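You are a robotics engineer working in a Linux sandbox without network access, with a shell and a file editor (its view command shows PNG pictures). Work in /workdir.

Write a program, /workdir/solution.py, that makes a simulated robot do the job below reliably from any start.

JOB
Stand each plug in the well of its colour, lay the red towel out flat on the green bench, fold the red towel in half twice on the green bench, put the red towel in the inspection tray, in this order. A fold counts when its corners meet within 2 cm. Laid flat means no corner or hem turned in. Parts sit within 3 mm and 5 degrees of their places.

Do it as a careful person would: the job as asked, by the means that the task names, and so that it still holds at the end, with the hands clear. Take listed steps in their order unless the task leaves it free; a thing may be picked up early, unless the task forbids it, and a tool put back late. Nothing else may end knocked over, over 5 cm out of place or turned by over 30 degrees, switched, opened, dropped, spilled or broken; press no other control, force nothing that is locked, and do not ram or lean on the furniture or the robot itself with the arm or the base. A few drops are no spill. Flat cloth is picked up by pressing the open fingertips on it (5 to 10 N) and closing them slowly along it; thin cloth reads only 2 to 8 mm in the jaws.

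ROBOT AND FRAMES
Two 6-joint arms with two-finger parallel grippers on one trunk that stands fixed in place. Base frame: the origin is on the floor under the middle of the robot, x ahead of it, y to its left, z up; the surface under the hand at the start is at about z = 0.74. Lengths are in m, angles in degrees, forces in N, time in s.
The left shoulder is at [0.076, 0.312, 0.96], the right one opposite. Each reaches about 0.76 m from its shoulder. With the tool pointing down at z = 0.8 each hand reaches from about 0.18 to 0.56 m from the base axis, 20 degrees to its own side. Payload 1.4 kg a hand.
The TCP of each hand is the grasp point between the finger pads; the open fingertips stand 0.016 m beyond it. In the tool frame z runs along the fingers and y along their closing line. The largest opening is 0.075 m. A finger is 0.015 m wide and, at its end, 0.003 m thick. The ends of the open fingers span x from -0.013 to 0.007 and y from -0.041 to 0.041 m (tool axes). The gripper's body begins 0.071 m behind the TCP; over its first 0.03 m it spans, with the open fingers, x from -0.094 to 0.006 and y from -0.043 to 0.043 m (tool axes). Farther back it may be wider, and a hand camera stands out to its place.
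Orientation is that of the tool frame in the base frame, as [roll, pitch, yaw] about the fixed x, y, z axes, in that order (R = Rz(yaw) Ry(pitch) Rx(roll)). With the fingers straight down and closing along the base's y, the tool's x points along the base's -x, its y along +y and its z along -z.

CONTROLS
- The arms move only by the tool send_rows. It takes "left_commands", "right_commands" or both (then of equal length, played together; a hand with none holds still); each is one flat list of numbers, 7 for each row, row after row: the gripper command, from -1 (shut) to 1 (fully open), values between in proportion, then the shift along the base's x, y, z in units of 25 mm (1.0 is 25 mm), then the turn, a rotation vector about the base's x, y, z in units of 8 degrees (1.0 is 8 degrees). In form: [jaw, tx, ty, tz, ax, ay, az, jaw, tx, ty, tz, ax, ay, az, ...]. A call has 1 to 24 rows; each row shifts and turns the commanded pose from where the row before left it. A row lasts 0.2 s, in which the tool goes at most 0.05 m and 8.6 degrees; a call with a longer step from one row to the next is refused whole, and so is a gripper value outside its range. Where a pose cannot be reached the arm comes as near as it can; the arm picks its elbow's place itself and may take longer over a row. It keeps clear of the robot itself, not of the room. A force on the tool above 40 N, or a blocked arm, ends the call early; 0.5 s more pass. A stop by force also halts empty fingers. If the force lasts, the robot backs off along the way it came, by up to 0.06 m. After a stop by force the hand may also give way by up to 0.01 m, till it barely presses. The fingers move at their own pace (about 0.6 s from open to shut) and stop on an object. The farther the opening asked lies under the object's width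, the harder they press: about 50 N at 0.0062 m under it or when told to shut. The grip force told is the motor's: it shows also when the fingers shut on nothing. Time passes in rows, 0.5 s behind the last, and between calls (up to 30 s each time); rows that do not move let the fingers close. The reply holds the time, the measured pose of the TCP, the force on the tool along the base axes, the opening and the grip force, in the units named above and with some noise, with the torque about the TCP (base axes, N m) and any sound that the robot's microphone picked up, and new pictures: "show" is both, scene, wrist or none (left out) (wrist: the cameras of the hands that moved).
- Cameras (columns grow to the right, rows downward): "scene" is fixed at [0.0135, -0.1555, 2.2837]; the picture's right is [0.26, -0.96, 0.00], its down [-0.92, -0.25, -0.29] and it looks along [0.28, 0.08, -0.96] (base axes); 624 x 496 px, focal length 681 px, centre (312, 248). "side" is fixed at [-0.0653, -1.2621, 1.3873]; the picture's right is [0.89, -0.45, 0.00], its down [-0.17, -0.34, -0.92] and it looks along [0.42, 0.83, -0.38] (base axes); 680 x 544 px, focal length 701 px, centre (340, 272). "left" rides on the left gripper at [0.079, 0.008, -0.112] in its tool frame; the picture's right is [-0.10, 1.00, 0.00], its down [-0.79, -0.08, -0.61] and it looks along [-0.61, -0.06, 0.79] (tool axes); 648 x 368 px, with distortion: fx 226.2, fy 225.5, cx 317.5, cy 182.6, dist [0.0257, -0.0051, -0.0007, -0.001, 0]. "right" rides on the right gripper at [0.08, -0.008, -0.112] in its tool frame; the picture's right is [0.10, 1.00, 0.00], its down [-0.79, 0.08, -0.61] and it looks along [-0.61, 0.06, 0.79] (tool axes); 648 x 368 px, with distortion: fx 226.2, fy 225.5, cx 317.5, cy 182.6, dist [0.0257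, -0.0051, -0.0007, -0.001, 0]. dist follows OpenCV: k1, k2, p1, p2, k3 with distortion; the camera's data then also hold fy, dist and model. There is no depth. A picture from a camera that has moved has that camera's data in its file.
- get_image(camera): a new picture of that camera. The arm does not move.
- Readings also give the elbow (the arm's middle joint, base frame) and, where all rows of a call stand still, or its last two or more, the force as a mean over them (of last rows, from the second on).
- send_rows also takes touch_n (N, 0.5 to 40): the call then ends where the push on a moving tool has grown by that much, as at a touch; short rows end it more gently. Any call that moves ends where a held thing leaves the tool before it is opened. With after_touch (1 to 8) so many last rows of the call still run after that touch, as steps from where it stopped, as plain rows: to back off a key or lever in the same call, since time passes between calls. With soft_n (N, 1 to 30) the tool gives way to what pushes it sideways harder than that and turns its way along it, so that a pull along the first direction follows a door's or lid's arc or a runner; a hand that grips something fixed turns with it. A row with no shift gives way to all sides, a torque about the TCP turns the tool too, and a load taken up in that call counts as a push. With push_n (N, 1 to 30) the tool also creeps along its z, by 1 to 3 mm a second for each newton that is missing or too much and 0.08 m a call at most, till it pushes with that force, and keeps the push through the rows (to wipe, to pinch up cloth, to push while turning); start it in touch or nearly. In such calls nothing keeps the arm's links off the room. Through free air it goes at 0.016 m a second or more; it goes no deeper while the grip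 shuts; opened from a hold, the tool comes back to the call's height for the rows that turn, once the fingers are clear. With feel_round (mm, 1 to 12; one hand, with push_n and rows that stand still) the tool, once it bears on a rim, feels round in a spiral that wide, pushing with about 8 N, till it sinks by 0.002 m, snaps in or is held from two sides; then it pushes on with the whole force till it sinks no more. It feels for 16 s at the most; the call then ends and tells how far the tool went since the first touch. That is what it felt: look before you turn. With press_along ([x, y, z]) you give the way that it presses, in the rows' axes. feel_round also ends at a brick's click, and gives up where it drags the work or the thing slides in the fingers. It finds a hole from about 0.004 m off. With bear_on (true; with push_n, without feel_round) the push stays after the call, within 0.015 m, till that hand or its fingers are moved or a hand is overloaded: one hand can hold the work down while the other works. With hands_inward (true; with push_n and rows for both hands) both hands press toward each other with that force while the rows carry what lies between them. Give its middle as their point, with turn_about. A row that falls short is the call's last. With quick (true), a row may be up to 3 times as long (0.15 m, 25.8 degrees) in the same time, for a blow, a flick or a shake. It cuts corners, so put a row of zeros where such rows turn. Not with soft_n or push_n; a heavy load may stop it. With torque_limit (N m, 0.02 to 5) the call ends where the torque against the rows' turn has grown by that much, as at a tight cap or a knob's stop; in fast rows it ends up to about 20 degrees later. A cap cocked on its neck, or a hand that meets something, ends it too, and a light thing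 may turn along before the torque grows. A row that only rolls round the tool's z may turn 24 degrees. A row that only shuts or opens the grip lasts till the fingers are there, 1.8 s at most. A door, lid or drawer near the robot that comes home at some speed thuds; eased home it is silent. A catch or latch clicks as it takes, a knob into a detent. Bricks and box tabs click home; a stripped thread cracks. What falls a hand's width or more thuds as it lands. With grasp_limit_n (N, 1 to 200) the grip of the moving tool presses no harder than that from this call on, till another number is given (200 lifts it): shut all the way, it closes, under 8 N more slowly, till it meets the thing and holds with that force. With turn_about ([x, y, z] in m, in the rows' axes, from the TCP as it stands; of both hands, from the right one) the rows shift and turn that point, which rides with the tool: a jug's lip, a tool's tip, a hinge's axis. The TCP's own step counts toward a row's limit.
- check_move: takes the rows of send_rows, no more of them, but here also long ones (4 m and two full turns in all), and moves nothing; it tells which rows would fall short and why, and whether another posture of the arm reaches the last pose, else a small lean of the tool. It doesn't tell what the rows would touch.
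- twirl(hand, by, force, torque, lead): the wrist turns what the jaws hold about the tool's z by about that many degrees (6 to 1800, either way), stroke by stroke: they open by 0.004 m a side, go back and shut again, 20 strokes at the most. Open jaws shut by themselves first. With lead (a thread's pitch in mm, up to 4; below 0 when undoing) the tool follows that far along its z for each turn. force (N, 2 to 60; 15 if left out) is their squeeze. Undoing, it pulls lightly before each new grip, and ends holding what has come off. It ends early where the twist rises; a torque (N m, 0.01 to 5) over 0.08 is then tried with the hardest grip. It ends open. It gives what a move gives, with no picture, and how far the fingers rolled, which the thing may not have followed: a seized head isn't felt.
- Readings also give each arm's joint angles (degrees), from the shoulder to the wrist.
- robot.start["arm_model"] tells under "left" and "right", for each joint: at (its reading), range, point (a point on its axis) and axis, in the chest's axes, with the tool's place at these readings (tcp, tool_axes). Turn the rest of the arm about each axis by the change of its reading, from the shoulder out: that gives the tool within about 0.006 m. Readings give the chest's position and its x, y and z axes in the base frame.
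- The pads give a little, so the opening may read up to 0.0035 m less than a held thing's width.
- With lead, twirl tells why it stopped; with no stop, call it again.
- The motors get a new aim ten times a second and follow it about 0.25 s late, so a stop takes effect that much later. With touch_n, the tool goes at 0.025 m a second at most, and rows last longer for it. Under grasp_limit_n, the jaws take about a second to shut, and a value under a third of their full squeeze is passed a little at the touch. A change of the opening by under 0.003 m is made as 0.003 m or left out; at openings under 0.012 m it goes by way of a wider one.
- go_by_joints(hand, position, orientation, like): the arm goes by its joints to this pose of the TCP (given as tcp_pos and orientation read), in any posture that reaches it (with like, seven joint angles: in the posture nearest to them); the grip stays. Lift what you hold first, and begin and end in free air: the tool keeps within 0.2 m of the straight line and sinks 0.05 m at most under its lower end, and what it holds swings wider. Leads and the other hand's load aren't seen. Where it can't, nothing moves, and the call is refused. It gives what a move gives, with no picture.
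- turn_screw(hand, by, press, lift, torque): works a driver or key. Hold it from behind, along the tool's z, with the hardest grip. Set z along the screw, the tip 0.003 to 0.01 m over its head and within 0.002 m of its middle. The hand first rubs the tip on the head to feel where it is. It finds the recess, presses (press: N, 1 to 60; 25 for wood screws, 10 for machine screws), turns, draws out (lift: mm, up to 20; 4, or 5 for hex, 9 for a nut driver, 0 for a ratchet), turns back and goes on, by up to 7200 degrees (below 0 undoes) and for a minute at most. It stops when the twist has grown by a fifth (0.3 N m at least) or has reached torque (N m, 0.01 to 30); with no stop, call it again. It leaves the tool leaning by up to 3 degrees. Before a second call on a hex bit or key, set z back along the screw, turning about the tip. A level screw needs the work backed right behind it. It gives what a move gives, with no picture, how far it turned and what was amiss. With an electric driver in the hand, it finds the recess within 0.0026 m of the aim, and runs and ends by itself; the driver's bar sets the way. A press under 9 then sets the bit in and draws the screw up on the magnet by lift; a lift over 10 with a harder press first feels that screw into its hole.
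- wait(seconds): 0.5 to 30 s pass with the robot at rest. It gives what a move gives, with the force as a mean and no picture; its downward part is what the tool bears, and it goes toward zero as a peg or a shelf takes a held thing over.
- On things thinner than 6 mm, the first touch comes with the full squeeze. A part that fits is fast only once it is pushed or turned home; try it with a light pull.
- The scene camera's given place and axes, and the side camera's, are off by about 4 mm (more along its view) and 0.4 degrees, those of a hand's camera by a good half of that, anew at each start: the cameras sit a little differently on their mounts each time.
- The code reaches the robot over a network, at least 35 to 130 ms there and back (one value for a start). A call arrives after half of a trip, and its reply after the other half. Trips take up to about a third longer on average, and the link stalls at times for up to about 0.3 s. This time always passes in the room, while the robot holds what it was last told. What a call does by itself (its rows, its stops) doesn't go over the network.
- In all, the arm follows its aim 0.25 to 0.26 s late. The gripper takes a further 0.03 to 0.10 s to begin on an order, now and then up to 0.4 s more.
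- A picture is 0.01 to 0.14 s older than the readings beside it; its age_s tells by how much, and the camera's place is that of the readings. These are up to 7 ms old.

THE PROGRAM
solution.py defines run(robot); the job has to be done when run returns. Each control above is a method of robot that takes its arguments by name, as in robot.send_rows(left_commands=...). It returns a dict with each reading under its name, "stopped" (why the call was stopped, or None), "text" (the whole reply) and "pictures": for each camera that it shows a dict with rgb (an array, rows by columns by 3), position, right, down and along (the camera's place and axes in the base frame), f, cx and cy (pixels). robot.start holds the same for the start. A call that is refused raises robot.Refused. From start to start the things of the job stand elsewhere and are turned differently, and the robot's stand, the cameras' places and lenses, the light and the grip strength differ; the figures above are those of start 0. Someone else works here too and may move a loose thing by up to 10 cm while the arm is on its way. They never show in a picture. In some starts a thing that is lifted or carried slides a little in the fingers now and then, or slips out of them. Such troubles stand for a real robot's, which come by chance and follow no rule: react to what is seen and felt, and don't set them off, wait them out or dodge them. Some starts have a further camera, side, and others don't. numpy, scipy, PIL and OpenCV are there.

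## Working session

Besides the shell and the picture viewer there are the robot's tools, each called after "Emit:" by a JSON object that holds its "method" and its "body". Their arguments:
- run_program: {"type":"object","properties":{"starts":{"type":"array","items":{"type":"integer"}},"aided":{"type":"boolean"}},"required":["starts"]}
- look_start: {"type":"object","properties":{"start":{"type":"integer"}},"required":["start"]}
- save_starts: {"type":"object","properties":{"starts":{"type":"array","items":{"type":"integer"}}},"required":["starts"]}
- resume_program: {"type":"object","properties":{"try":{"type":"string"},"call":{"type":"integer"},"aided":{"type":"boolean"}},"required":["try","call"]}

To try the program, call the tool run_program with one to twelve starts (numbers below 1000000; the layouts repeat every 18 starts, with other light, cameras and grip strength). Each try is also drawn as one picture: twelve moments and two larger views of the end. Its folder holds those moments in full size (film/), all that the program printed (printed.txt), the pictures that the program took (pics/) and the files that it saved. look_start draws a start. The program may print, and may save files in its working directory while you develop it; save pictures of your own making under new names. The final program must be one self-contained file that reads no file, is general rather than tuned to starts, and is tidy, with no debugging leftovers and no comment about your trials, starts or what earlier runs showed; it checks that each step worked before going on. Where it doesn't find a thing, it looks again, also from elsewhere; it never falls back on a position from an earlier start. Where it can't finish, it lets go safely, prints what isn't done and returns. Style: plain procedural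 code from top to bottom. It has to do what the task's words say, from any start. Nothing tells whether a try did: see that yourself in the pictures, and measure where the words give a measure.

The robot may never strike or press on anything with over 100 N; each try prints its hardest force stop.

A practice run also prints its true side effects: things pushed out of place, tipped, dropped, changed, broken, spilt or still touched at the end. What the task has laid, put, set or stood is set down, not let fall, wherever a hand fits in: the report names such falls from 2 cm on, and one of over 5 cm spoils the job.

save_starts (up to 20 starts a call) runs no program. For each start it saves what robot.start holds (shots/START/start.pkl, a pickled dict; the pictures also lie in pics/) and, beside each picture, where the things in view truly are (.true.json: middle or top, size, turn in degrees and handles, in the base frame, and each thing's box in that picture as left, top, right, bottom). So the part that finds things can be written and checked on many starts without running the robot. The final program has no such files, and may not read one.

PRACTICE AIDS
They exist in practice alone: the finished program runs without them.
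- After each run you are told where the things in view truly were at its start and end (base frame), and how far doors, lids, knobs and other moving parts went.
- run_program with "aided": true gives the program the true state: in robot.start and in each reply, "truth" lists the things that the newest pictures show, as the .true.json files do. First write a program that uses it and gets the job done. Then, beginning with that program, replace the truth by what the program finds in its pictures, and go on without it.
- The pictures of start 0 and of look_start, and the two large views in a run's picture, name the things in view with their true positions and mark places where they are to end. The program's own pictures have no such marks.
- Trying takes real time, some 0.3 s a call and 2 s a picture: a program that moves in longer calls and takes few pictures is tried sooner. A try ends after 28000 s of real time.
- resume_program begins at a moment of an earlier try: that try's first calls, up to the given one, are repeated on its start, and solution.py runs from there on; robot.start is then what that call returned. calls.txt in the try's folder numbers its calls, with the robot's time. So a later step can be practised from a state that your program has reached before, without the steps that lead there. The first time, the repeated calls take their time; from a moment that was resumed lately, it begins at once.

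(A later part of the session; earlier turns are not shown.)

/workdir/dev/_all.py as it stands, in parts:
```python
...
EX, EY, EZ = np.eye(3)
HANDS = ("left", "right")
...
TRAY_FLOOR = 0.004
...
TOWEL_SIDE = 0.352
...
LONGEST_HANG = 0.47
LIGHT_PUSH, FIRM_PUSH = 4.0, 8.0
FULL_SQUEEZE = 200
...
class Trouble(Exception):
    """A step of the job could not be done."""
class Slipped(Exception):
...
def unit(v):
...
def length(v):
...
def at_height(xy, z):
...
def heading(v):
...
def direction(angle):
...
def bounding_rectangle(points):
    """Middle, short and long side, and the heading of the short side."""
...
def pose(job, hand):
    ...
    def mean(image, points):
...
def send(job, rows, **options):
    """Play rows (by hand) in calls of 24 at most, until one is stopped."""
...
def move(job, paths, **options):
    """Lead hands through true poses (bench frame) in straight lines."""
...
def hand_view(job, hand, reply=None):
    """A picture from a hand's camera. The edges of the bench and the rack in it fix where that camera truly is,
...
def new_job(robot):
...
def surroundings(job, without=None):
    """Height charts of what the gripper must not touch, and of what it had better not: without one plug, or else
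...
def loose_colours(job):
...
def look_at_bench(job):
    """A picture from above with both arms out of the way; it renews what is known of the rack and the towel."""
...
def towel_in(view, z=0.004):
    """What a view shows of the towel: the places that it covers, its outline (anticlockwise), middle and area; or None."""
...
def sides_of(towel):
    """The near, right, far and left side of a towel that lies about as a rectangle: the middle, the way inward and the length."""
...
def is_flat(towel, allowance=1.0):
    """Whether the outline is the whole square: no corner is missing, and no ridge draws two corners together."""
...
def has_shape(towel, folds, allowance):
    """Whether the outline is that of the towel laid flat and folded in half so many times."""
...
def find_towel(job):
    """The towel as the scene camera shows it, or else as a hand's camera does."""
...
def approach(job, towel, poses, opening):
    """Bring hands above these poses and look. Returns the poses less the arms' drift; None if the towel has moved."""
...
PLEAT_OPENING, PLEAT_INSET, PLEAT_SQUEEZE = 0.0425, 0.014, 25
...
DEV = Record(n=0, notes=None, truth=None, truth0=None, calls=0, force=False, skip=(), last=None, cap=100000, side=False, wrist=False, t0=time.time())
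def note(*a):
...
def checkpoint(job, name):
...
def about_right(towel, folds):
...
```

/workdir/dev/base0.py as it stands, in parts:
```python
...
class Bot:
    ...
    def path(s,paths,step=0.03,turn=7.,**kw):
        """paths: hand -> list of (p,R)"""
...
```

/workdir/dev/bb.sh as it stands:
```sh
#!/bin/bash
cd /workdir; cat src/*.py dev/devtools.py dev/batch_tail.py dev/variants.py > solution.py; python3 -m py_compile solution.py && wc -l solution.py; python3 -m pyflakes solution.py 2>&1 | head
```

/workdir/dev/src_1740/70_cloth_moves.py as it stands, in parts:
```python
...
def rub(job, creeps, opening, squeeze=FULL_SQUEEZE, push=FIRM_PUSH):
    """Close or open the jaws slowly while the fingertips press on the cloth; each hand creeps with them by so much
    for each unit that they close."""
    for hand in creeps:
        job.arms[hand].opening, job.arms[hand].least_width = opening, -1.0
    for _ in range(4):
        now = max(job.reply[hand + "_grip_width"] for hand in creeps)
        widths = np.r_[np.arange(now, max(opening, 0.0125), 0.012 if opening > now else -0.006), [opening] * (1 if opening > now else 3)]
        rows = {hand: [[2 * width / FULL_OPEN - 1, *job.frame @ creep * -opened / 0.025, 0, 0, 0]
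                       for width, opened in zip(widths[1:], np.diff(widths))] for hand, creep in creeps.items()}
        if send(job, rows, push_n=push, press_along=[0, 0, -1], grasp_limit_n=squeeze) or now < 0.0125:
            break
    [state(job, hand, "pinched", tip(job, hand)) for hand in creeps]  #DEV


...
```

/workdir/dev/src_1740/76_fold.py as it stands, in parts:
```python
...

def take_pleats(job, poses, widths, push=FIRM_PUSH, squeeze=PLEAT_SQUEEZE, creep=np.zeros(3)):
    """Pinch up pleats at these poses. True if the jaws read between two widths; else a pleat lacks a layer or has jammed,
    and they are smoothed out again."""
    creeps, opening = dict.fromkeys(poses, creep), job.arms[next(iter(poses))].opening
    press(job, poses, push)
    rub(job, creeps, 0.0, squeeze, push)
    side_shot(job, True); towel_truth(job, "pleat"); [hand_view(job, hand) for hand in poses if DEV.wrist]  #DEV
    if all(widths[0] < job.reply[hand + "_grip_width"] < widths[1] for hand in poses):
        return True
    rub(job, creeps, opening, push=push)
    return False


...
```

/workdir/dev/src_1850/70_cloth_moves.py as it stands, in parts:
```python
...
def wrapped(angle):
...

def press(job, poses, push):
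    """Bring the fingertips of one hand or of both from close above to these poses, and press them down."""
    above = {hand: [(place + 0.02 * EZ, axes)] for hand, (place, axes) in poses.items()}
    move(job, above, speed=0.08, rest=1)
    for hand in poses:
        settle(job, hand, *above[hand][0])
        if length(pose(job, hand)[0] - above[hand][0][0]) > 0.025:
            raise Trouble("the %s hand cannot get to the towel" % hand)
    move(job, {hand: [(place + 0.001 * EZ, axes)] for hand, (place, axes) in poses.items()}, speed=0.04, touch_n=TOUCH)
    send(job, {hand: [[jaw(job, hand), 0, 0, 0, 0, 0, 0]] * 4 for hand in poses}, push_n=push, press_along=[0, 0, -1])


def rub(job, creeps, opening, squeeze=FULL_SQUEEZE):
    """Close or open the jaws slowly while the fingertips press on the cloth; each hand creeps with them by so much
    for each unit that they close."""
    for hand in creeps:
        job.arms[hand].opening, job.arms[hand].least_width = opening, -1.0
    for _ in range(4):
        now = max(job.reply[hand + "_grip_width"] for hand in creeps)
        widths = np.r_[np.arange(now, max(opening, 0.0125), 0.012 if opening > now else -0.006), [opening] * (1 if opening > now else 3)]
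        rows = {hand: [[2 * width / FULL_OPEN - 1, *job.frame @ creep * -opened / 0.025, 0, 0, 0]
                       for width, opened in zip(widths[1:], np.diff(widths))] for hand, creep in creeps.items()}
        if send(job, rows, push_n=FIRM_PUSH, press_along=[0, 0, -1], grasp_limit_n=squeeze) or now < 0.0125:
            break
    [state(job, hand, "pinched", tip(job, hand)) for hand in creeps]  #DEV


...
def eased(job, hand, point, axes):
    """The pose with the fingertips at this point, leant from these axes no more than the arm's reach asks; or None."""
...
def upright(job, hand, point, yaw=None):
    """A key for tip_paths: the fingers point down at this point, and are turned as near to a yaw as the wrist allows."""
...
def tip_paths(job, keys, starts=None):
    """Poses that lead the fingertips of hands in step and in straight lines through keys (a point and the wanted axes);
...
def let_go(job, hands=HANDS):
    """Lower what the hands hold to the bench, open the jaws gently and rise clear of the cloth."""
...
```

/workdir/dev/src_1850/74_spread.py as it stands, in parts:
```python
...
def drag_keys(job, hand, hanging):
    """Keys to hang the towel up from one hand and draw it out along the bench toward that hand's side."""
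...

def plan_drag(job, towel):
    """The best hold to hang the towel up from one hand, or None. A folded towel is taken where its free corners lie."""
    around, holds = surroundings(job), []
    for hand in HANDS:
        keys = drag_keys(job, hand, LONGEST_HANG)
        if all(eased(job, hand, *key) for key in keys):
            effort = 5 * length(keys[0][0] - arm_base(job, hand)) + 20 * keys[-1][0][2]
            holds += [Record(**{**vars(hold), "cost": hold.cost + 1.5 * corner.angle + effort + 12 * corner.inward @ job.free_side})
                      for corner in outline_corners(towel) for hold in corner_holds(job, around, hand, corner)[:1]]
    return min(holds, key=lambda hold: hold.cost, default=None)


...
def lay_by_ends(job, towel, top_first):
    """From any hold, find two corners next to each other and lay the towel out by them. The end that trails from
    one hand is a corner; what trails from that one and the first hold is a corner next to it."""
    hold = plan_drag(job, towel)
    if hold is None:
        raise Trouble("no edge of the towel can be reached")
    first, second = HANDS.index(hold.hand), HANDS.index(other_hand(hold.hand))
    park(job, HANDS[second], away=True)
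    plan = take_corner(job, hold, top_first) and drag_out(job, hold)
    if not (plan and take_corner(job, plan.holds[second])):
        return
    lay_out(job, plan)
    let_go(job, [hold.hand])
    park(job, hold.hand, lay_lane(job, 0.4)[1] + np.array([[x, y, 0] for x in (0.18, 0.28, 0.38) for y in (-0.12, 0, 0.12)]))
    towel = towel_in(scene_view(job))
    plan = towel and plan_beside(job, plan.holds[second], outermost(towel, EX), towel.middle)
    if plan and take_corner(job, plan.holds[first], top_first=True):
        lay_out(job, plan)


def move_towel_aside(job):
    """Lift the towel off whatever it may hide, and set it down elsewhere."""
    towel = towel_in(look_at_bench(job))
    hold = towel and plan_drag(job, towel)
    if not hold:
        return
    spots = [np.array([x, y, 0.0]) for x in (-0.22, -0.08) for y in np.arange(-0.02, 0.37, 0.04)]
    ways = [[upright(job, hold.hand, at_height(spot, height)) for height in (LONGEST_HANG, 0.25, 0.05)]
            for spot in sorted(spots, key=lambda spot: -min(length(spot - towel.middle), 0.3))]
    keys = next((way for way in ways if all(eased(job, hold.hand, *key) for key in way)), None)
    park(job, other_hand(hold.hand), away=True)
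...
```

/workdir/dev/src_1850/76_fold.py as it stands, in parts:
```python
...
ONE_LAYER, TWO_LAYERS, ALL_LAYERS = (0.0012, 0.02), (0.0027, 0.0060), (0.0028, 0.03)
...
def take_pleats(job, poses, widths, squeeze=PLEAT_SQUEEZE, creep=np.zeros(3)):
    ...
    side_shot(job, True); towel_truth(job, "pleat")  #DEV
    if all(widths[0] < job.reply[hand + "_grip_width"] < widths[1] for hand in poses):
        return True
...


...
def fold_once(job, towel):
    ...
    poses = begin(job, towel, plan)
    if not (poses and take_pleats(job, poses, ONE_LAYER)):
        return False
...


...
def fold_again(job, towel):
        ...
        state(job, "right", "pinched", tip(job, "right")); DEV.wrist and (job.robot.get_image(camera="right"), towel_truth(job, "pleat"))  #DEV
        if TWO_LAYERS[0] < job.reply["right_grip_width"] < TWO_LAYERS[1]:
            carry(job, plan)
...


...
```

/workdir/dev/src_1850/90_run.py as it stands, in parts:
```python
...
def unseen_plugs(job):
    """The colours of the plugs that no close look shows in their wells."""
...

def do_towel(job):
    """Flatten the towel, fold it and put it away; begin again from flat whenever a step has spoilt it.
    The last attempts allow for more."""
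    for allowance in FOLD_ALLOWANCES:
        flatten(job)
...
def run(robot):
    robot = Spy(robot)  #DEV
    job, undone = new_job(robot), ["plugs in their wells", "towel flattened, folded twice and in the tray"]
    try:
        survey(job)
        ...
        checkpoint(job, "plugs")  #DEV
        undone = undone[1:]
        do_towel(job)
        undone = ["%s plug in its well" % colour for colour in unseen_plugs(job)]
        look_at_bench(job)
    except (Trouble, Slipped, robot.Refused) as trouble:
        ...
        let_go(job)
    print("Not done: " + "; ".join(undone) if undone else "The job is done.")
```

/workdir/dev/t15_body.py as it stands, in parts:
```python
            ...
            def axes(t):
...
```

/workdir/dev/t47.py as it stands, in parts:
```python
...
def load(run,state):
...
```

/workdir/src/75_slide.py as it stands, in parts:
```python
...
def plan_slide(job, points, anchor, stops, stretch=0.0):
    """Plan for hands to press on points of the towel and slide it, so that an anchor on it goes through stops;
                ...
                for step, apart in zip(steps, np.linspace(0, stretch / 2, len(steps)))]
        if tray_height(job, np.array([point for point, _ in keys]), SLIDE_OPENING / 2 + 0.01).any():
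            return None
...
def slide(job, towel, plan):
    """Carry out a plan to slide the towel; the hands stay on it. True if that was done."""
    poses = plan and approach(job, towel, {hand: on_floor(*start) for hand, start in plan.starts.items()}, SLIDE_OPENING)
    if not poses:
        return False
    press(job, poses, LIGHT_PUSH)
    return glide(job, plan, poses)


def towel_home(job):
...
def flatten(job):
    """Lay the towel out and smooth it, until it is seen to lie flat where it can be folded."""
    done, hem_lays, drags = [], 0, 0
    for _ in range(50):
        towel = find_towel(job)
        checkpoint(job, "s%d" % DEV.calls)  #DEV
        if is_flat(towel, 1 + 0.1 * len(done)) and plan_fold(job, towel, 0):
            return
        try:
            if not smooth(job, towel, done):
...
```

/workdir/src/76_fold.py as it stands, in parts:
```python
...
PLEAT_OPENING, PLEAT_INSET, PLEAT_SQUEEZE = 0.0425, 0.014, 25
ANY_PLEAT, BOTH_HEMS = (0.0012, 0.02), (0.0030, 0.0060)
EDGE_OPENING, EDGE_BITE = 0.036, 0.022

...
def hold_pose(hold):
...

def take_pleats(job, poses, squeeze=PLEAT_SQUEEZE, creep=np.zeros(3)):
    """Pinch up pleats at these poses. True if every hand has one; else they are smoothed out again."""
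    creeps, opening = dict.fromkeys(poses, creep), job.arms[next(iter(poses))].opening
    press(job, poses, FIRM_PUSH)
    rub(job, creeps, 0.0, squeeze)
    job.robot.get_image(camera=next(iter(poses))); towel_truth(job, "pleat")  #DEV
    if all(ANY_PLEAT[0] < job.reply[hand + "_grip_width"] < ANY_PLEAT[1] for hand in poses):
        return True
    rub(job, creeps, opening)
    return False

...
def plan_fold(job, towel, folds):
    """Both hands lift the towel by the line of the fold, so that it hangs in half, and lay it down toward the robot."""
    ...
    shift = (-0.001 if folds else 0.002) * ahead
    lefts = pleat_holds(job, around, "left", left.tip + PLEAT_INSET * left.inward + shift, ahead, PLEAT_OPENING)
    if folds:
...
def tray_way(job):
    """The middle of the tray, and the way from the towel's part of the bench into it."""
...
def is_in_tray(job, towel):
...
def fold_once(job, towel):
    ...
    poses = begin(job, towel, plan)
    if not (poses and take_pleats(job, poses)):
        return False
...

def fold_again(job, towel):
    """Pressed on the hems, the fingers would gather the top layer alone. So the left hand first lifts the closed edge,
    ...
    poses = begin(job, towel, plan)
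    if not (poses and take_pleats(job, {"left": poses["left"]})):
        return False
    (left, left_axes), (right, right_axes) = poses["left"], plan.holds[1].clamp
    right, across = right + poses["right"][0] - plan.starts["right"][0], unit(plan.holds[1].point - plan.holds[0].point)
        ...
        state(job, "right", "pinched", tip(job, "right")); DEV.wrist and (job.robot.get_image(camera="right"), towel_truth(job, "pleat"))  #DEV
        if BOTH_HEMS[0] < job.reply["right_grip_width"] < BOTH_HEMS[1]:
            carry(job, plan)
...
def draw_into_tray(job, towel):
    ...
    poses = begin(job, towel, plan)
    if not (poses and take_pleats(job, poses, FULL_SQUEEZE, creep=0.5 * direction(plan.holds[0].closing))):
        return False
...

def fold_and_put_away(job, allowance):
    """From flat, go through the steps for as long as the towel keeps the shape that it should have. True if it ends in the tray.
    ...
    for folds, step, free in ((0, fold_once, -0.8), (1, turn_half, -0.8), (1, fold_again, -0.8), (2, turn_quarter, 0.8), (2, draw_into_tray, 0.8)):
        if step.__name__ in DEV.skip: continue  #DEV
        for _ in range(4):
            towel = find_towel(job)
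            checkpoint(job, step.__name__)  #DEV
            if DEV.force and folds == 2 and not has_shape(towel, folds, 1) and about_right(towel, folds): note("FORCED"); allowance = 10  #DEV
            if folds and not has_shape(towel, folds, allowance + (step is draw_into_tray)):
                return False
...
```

View /workdir/dev/a.png

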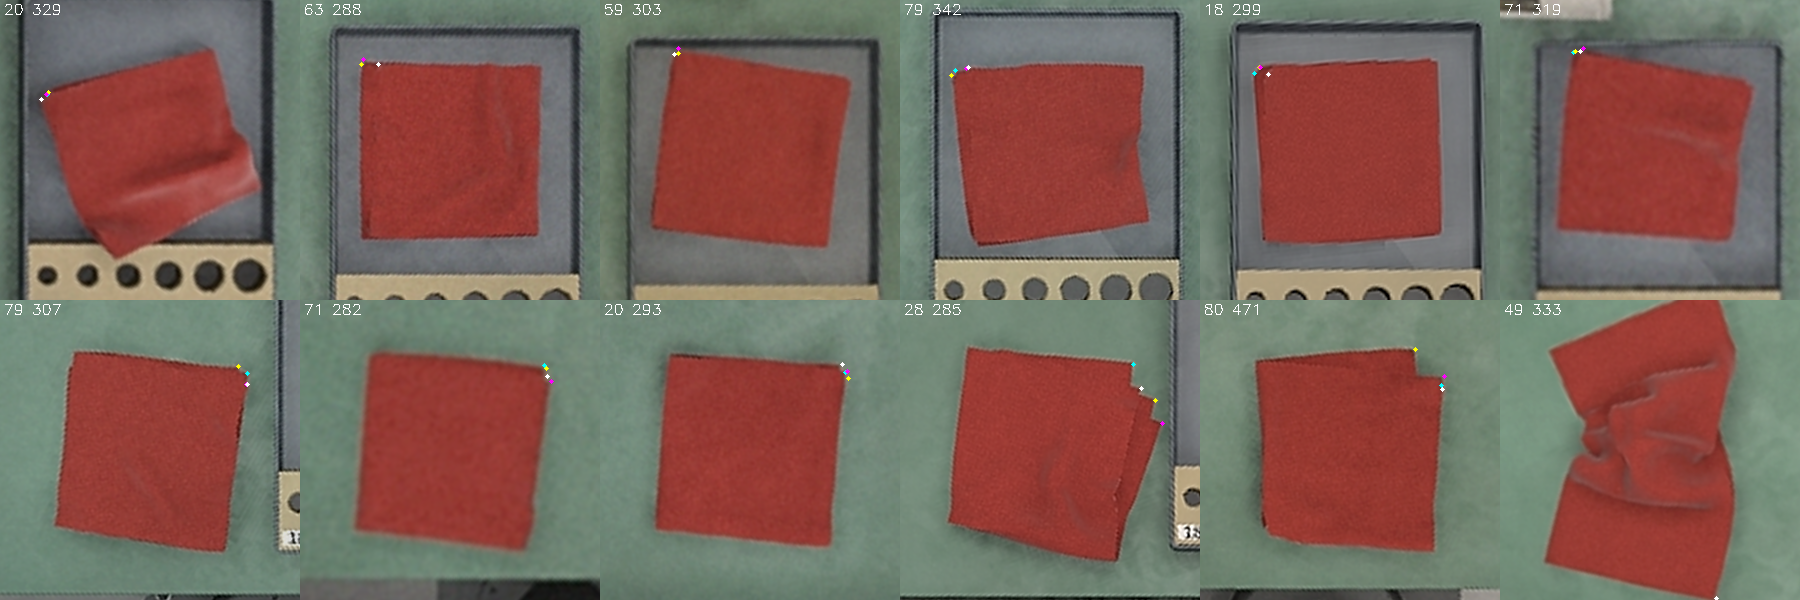

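```bash
cd /workdir; grep -n "def tray_height" -A12 src/*.py | cut -d- -f3-; python3 - <<'E'
def sub(f,a,b):
    s=open(f).read(); assert s.count(a)==1,(f,a,s.count(a)); open(f,'w').write(s.replace(a,b))
f='src/76_fold.py'
sub(f,'''ANY_PLEAT, BOTH_HEMS = (0.0012, 0.02), (0.0030, 0.0060)
''','''ONE_LAYER, TWO_LAYERS = (0.0012, 0.02), (0.00295, 0.0060)
CLOSED_INSET, CLOSED_PUSH = 0.007, 6.0
''')
sub(f,'''def take_pleats(job, poses, squeeze=PLEAT_SQUEEZE, creep=np.zeros(3)):
    """Pinch up pleats at these poses. True if every hand has one; else they are smoothed out again."""''','''def take_pleats(job, poses, widths, push=FIRM_PUSH, squeeze=PLEAT_SQUEEZE, creep=np.zeros(3)):
    """Pinch up pleats at these poses. True if the jaws read between two widths; else a pleat lacks a layer or has jammed,
    and they are smoothed out again."""''')
sub(f,'''    press(job, poses, FIRM_PUSH)
    rub(job, creeps, 0.0, squeeze)''','''    press(job, poses, push)
    rub(job, creeps, 0.0, push, squeeze)''')
sub(f,'ANY_PLEAT[0] < job.reply[hand + "_grip_width"] < ANY_PLEAT[1]','widths[0] < job.reply[hand + "_grip_width"] < widths[1]')
sub(f,'    rub(job, creeps, opening)\n','    rub(job, creeps, opening, push)\n')
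sub(f,'take_pleats(job, poses))','take_pleats(job, poses, ONE_LAYER))')
sub(f,'take_pleats(job, poses, FULL_SQUEEZE,','take_pleats(job, poses, ONE_LAYER, squeeze=FULL_SQUEEZE,')
sub(f,'BOTH_HEMS[0] < job.reply["right_grip_width"] < BOTH_HEMS[1]','TWO_LAYERS[0] < job.reply["right_grip_width"] < TWO_LAYERS[1]')
sub(f,'left.tip + PLEAT_INSET * left.inward + shift','left.tip + (CLOSED_INSET if folds else PLEAT_INSET) * left.inward + shift')
sub(f,'''    if not (poses and take_pleats(job, {"left": poses["left"]})):
        return False
''','''    if not poses:
        return False
    if not take_pleats(job, {"left": poses["left"]}, TWO_LAYERS, CLOSED_PUSH):
        straighten(job, towel)
        return False
''')
sub(f,'''def fold_again(job, towel):''','''def straighten(job, towel):
    """Pull out the wrinkle that a pleat has left beside the closed edge of the half towel."""
    near, _, far, closed = sides_of(towel)
    ends = [side.tip + 0.055 * side.inward - 0.035 * closed.inward for side in (far, near)]
    middle = np.mean(ends, 0)
    plans = (plan_slide(job, dict(zip(hands, ends)), middle, [(middle, 0.0)], 0.03) for hands in (HANDS, HANDS[::-1]))
    let_go(job)
    slide(job, towel, min(filter(None, plans), key=lambda plan: plan.cost, default=None))


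def fold_again(job, towel):''')
sub(f,'''def fold_and_put_away(job, allowance):''','''def square_in_tray(job):
    """Slide the towel to the middle of the tray for as long as it rests on a rim. True if it then lies in the tray."""
    middle, way = tray_way(job)
    for last in (False, False, True):
        towel = find_towel(job)
        checkpoint(job, "end")  #DEV
        note("IN TRAY", is_in_tray(job, towel), (towel.middle - middle) * 1000)  #DEV
        if last or is_in_tray(job, towel) or length(towel.middle - middle) > 0.06:
            return length(towel.middle - middle) < 0.04 and 0.75 < 4 * towel.area / TOWEL_SIDE ** 2 < 1.25
        turn = wrapped(4 * (heading(way) - bounding_rectangle(towel.outline)[3])) / 4
        plans = (plan_slide(job, {hand: towel.middle}, towel.middle, [(middle, turn)]) for hand in HANDS)
        slide(job, towel, min(filter(None, plans), key=lambda plan: plan.cost, default=None))
        let_go(job)


def fold_and_put_away(job, allowance):''')
s=open(f).read(); a=s.index('''    towel = find_towel(job)
    checkpoint(job, "end")  #DEV
    note("IN TRAY", is_in_tray(job, towel), (towel.middle - in_rack''')
open(f,'w').write(s[:a]+'    return square_in_tray(job)\n')
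sub(f,'''        if step.__name__ in DEV.skip: continue  #DEV
''','')
sub(f,'''            if DEV.force and folds == 2 and not has_shape(towel, folds, 1) and about_right(towel, folds): note("FORCED"); allowance = 10  #DEV
''','')
f='src/70_cloth_moves.py'
sub(f,'def rub(job, creeps, opening, squeeze=FULL_SQUEEZE):','def rub(job, creeps, opening, push=FIRM_PUSH, squeeze=FULL_SQUEEZE):')
sub(f,'if send(job, rows, push_n=FIRM_PUSH,','if send(job, rows, push_n=push,')
f='src/75_slide.py'
sub(f,'SLIDE_OPENING / 2 + 0.01).any():','SLIDE_OPENING / 2 + 0.01).max() > TRAY_FLOOR:')
sub(f,'''    done, hem_lays, drags = [], 0, 0
''','''    done, hem_lays, drags, flats = [], 0, 0, 0
''')
sub(f,'''        if is_flat(towel, 1 + 0.1 * len(done)) and plan_fold(job, towel, 0):
            return
''','''        if is_flat(towel, 1 + 0.1 * len(done)):
            if plan_fold(job, towel, 0):
                return
            flats += 1
            if flats == 3:
                raise Trouble("the towel lies flat, but the hands cannot reach to fold it")
''')
f='src/74_spread.py'
sub(f,'''def plan_drag(job, towel):
    """The best hold to hang the towel up from one hand, or None. A folded towel is taken where its free corners lie."""
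    around, holds = surroundings(job), []
    for hand in HANDS:
        keys = drag_keys(job, hand, LONGEST_HANG)
        if all(eased(job, hand, *key) for key in keys):
''','''def plan_drag(job, towel, any_hand=False):
    """The best hold to hang the towel up from a hand that can then draw it out, or from any hand; or None.
    A folded towel is taken where its free corners lie."""
    around, holds = surroundings(job), []
    for hand in HANDS:
        keys = drag_keys(job, hand, LONGEST_HANG)
        if any_hand or all(eased(job, hand, *key) for key in keys):
''')
sub(f,'''    if hold is None:
        raise Trouble("no edge of the towel can be reached")
''','''    if hold is None:
        return move_towel_aside(job)
''')
sub(f,'''    """Lift the towel off whatever it may hide, and set it down elsewhere."""
    towel = towel_in(look_at_bench(job))
    hold = towel and plan_drag(job, towel)
''','''    """Lift the towel off whatever it may hide, or away from where only one hand reaches it, and set it down elsewhere."""
    towel = towel_in(look_at_bench(job))
    hold = towel and (plan_drag(job, towel) or plan_drag(job, towel, any_hand=True))
''')
f='src/90_run.py'
sub(f,'''    job, undone = new_job(robot), ["plugs in their wells", "towel flattened, folded twice and in the tray"]
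''','''    job, towel_done = new_job(robot), False
''')
sub(f,'''        undone = undone[1:]
        do_towel(job)
        undone = ["%s plug in its well" % colour for colour in unseen_plugs(job)]
''','''        do_towel(job)
        towel_done = True
        job.seated -= set(unseen_plugs(job))
''')
sub(f,'''    print("Not done: "''','''    undone = ["the %s plug in its well" % colour for colour in loose_colours(job)] + ["the towel folded in the tray"] * (not towel_done)
    print("Not done: "''')
E
dev/build.sh > /dev/null; grep -n "def new_job" -A12 src/*.py | cut -d- -f3-; cat > dev/m2.py <<'E'
import sys; sys.path.insert(0,'/workdir/dev')
from t47 import *
import lib
for r in (59,20,63,79,18,71):
    job,towel=load('119_start%d'%r,'end'); middle,way=tray_way(job)
    turn = wrapped(4 * (heading(way) - bounding_rectangle(towel.outline)[3])) / 4
    plans = [plan_slide(job, {hand: towel.middle}, towel.middle, [(middle, turn)]) for hand in HANDS]
    job.free_side=np.zeros(3); h=plan_drag(job,towel,True)
    spots = [np.array([x, y, 0.0]) for x in (-0.22, -0.08) for y in np.arange(-0.02, 0.37, 0.04)]
    ways = [[upright(job, h.hand, at_height(spot, height)) for height in (LONGEST_HANG, 0.25, 0.05)] for spot in sorted(spots, key=lambda spot: -min(length(spot - towel.middle), 0.3))]
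    keys = next((way for way in ways if all(eased(job, h.hand, *key) for key in way)), None)
    P=tip_paths(job,{h.hand: [(at_height(h.point, 0.12), h.axes), upright(job, h.hand, at_height(towel.middle, LONGEST_HANG))] + keys},{h.hand:hold_pose(h)}) if keys else None
    print(r,is_in_tray(job,towel),round(4*towel.area/TOWEL_SIDE**2,2),np.degrees(turn).round(),[p and round(p.cost,1) for p in plans],h.hand,h.point.round(2),keys and keys[0][0],bool(P))
for r in (59,20,63,79,18,71,28,80,22,31):
    job,towel=load('119_start%d'%r,'fold_again')
    near, _, far, closed = sides_of(towel)
    ends = [side.tip + 0.055 * side.inward - 0.035 * closed.inward for side in (far, near)]; middle = np.mean(ends, 0)
    p=plan_fold(job,towel,1)
    print(r,np.round(ends,3).ravel(),[p and round(p.cost,1) for p in (plan_slide(job, dict(zip(hands, ends)), middle, [(middle, 0.0)], 0.03) for hands in (HANDS, HANDS[::-1]))])
E
python3 dev/m2.py | sed -E 's/np.float64|array//g' | cut -c1-150
```

```text
src/30_views.py:63:def tray_height(job, points, margin=0.0):
    """How high the tray stands at these places, with its rim and its rack made wider by a margin."""
    local = ((at_height(points, 0.0) - at_height(job.rack, 0.0)) @ rotation(EZ * job.rack[2]))[..., :2]
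    from_floor = np.abs(local - [TRAY_AHEAD, 0]).max(-1)
    high = (from_floor < TRAY_HALF + 0.008 + margin) | np.all(np.abs(local) < RACK_HALF + 0.008 + margin, -1)
    return np.where(from_floor < TRAY_HALF - margin, TRAY_FLOOR, high * RACK_TOP)


def rack_edges(rack):
    points, inward = rectangle_edges(RACK_HALF, 90)
    return Record(points=in_rack(rack, points + RACK_TOP * EZ), inward=inward @ rotation(EZ * rack[2]).T, colour="wood")


src/50_calibrate.py:196:def new_job(robot):
    return Record(robot=robot, reply=robot.start, origin=BENCH_Z * EZ, frame=np.eye(3), scene=None, rack=None,
                  leaflet=None, plugs={}, seated=set(), confirmed=set(), tries=dict.fromkeys(COLOURS, 0), misses=[],
                  towel_map=None, free_side=np.zeros(3), arms={hand: new_arm(robot.start, hand) for hand in HANDS})Traceback (most recent call last):
  File "/workdir/dev/m2.py", line 10, in <module>
    ways = [[upright(job, h.hand, at_height(spot, height)) for height in (LONGEST_HANG, 0.25, 0.05)] for spot in sorted(spots, key=lambda spot: -min(length(spot - towel.middle), 0.3))]
                          ^^^^^^
AttributeError: 'NoneType' object has no attribute 'hand'
```

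```bash
cd /workdir; python3 - <<'E'
s=open('dev/m2.py').read()
s=s.replace("    spots = [","    print(r,is_in_tray(job,towel),round(4*towel.area/TOWEL_SIDE**2,2),np.degrees(turn).round(),[p and round(p.cost,1) for p in plans])\n    if not h: continue\n    spots = [")
open('dev/m2.py','w').write(s)
E
python3 dev/m2.py | grep -v FOLD | sed -E 's/np.float64|array//g' | cut -c1-150; cat dev/t25_body.py | head -20
```

```text
59 True 1.03 8.0 [None, (0.5)]
20 False 0.95 -20.0 [None, (0.0)]
63 True 1.01 0.0 [(3.6), (0.0)]
79 True 1.01 -4.0 [(3.0), (0.0)]
18 True 1.05 -2.0 [None, (0.0)]
71 True 1.0 8.0 [None, (0.9)]
59 [-0.02   0.208  0.    -0.265  0.214  0.   ] [(2.3), (2.5)]
20 [-0.021  0.18   0.    -0.263  0.177  0.   ] [(1.9), (2.1)]
63 [-0.022  0.093  0.    -0.267  0.096  0.   ] [(1.9), (3.1)]
79 [-0.027  0.009  0.    -0.268  0.019  0.   ] [(2.3), (3.1)]
18 [-0.019  0.074  0.    -0.265  0.078  0.   ] [(1.7), (2.1)]
71 [-0.033  0.188  0.    -0.268  0.119  0.   ] [(2.0), None]
28 [-0.02   0.01   0.    -0.266  0.012  0.   ] [(2.3), (2.4)]
80 [-0.019  0.113  0.    -0.265  0.116  0.   ] [(2.2), (2.4)]
22 [-0.024  0.222  0.    -0.27   0.203  0.   ] [(1.8), (2.4)]
31 [-0.024  0.067  0.    -0.268  0.064  0.   ] [(1.9), (2.1)]
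def run(robot):
    job,args=resume(robot)
    DEV.skip=["fold_once","turn_half"]; DEV.force=True
    for a in args:
        if "=" in a: exec(a,globals())
    note('Z',vars(RIDGE))
    note('RESULT',fold_and_put_away(job,1.0))
```

```bash
cd /workdir; cat > dev/variants.py <<'E'
TRIALS = [(0.007, 8.0, 0.0425), (0.007, 4.5, 0.0425), (0.014, 4.5, 0.0425), (0.002, 6.0, 0.0425), (0.010, 7.0, 0.056)]
def variants(n):
    global fold_again, has_shape, side_shot
    DEV.cap, DEV.toss, DEV.wrist, DEV.tried = 340, True, False, False
    real, shape, first = fold_again, has_shape, [63, 59, 80, 18, 28, 71, 20, 79, 22, 31, 60, 49].index(n)
    side_shot = lambda job, must=False: None
    def has_shape(towel, folds, allowance):
        return shape(towel, folds, allowance) or folds == 1
    def fold_again(job, towel):
        if DEV.tried: return real(job, towel)
        DEV.tried = True
        plan = plan_fold(job, towel, 1); hold = plan.holds[0]
        poses = approach(job, towel, {'left': plan.starts['left']}, PLEAT_OPENING)
        if not poses: return False
        (place, axes), ahead, inward = poses['left'], direction(hold.closing), unit(plan.holds[1].point - hold.point)
        for k, x in enumerate((0.0, -0.07, 0.07)):
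            inset, push, opening = TRIALS[(first + 2 * k) % 5]
            p = place + x * ahead + (inset - CLOSED_INSET) * inward
            job.arms['left'].opening = opening
            if k: move(job, {'left': [(pose(job, 'left')[0] + 0.035 * EZ, axes), (p + 0.035 * EZ, axes)]}, speed=0.1)
            press(job, {'left': (p, axes)}, push)
            hand_view(job, 'left'); note('PRESSED', p, pose(job, 'left')[0])
            rub(job, {'left': np.zeros(3)}, 0.0, push, PLEAT_SQUEEZE)
            note('TRIAL', inset, push, opening, x, job.reply['left_grip_width'], round(np.degrees(np.arccos(-axes[2, 2]))))
            hand_view(job, 'left')
            rub(job, {'left': np.zeros(3)}, opening, push)
        straighten(job, towel)
        return False
fold_again.__name__ = 'fold_again'
E
dev/bb.sh 2>/dev/null | head -1; python3 dev/u6.py | head
```

```text
2771 solution.py
undefined set()
unused ['restore', 'about_right']
```

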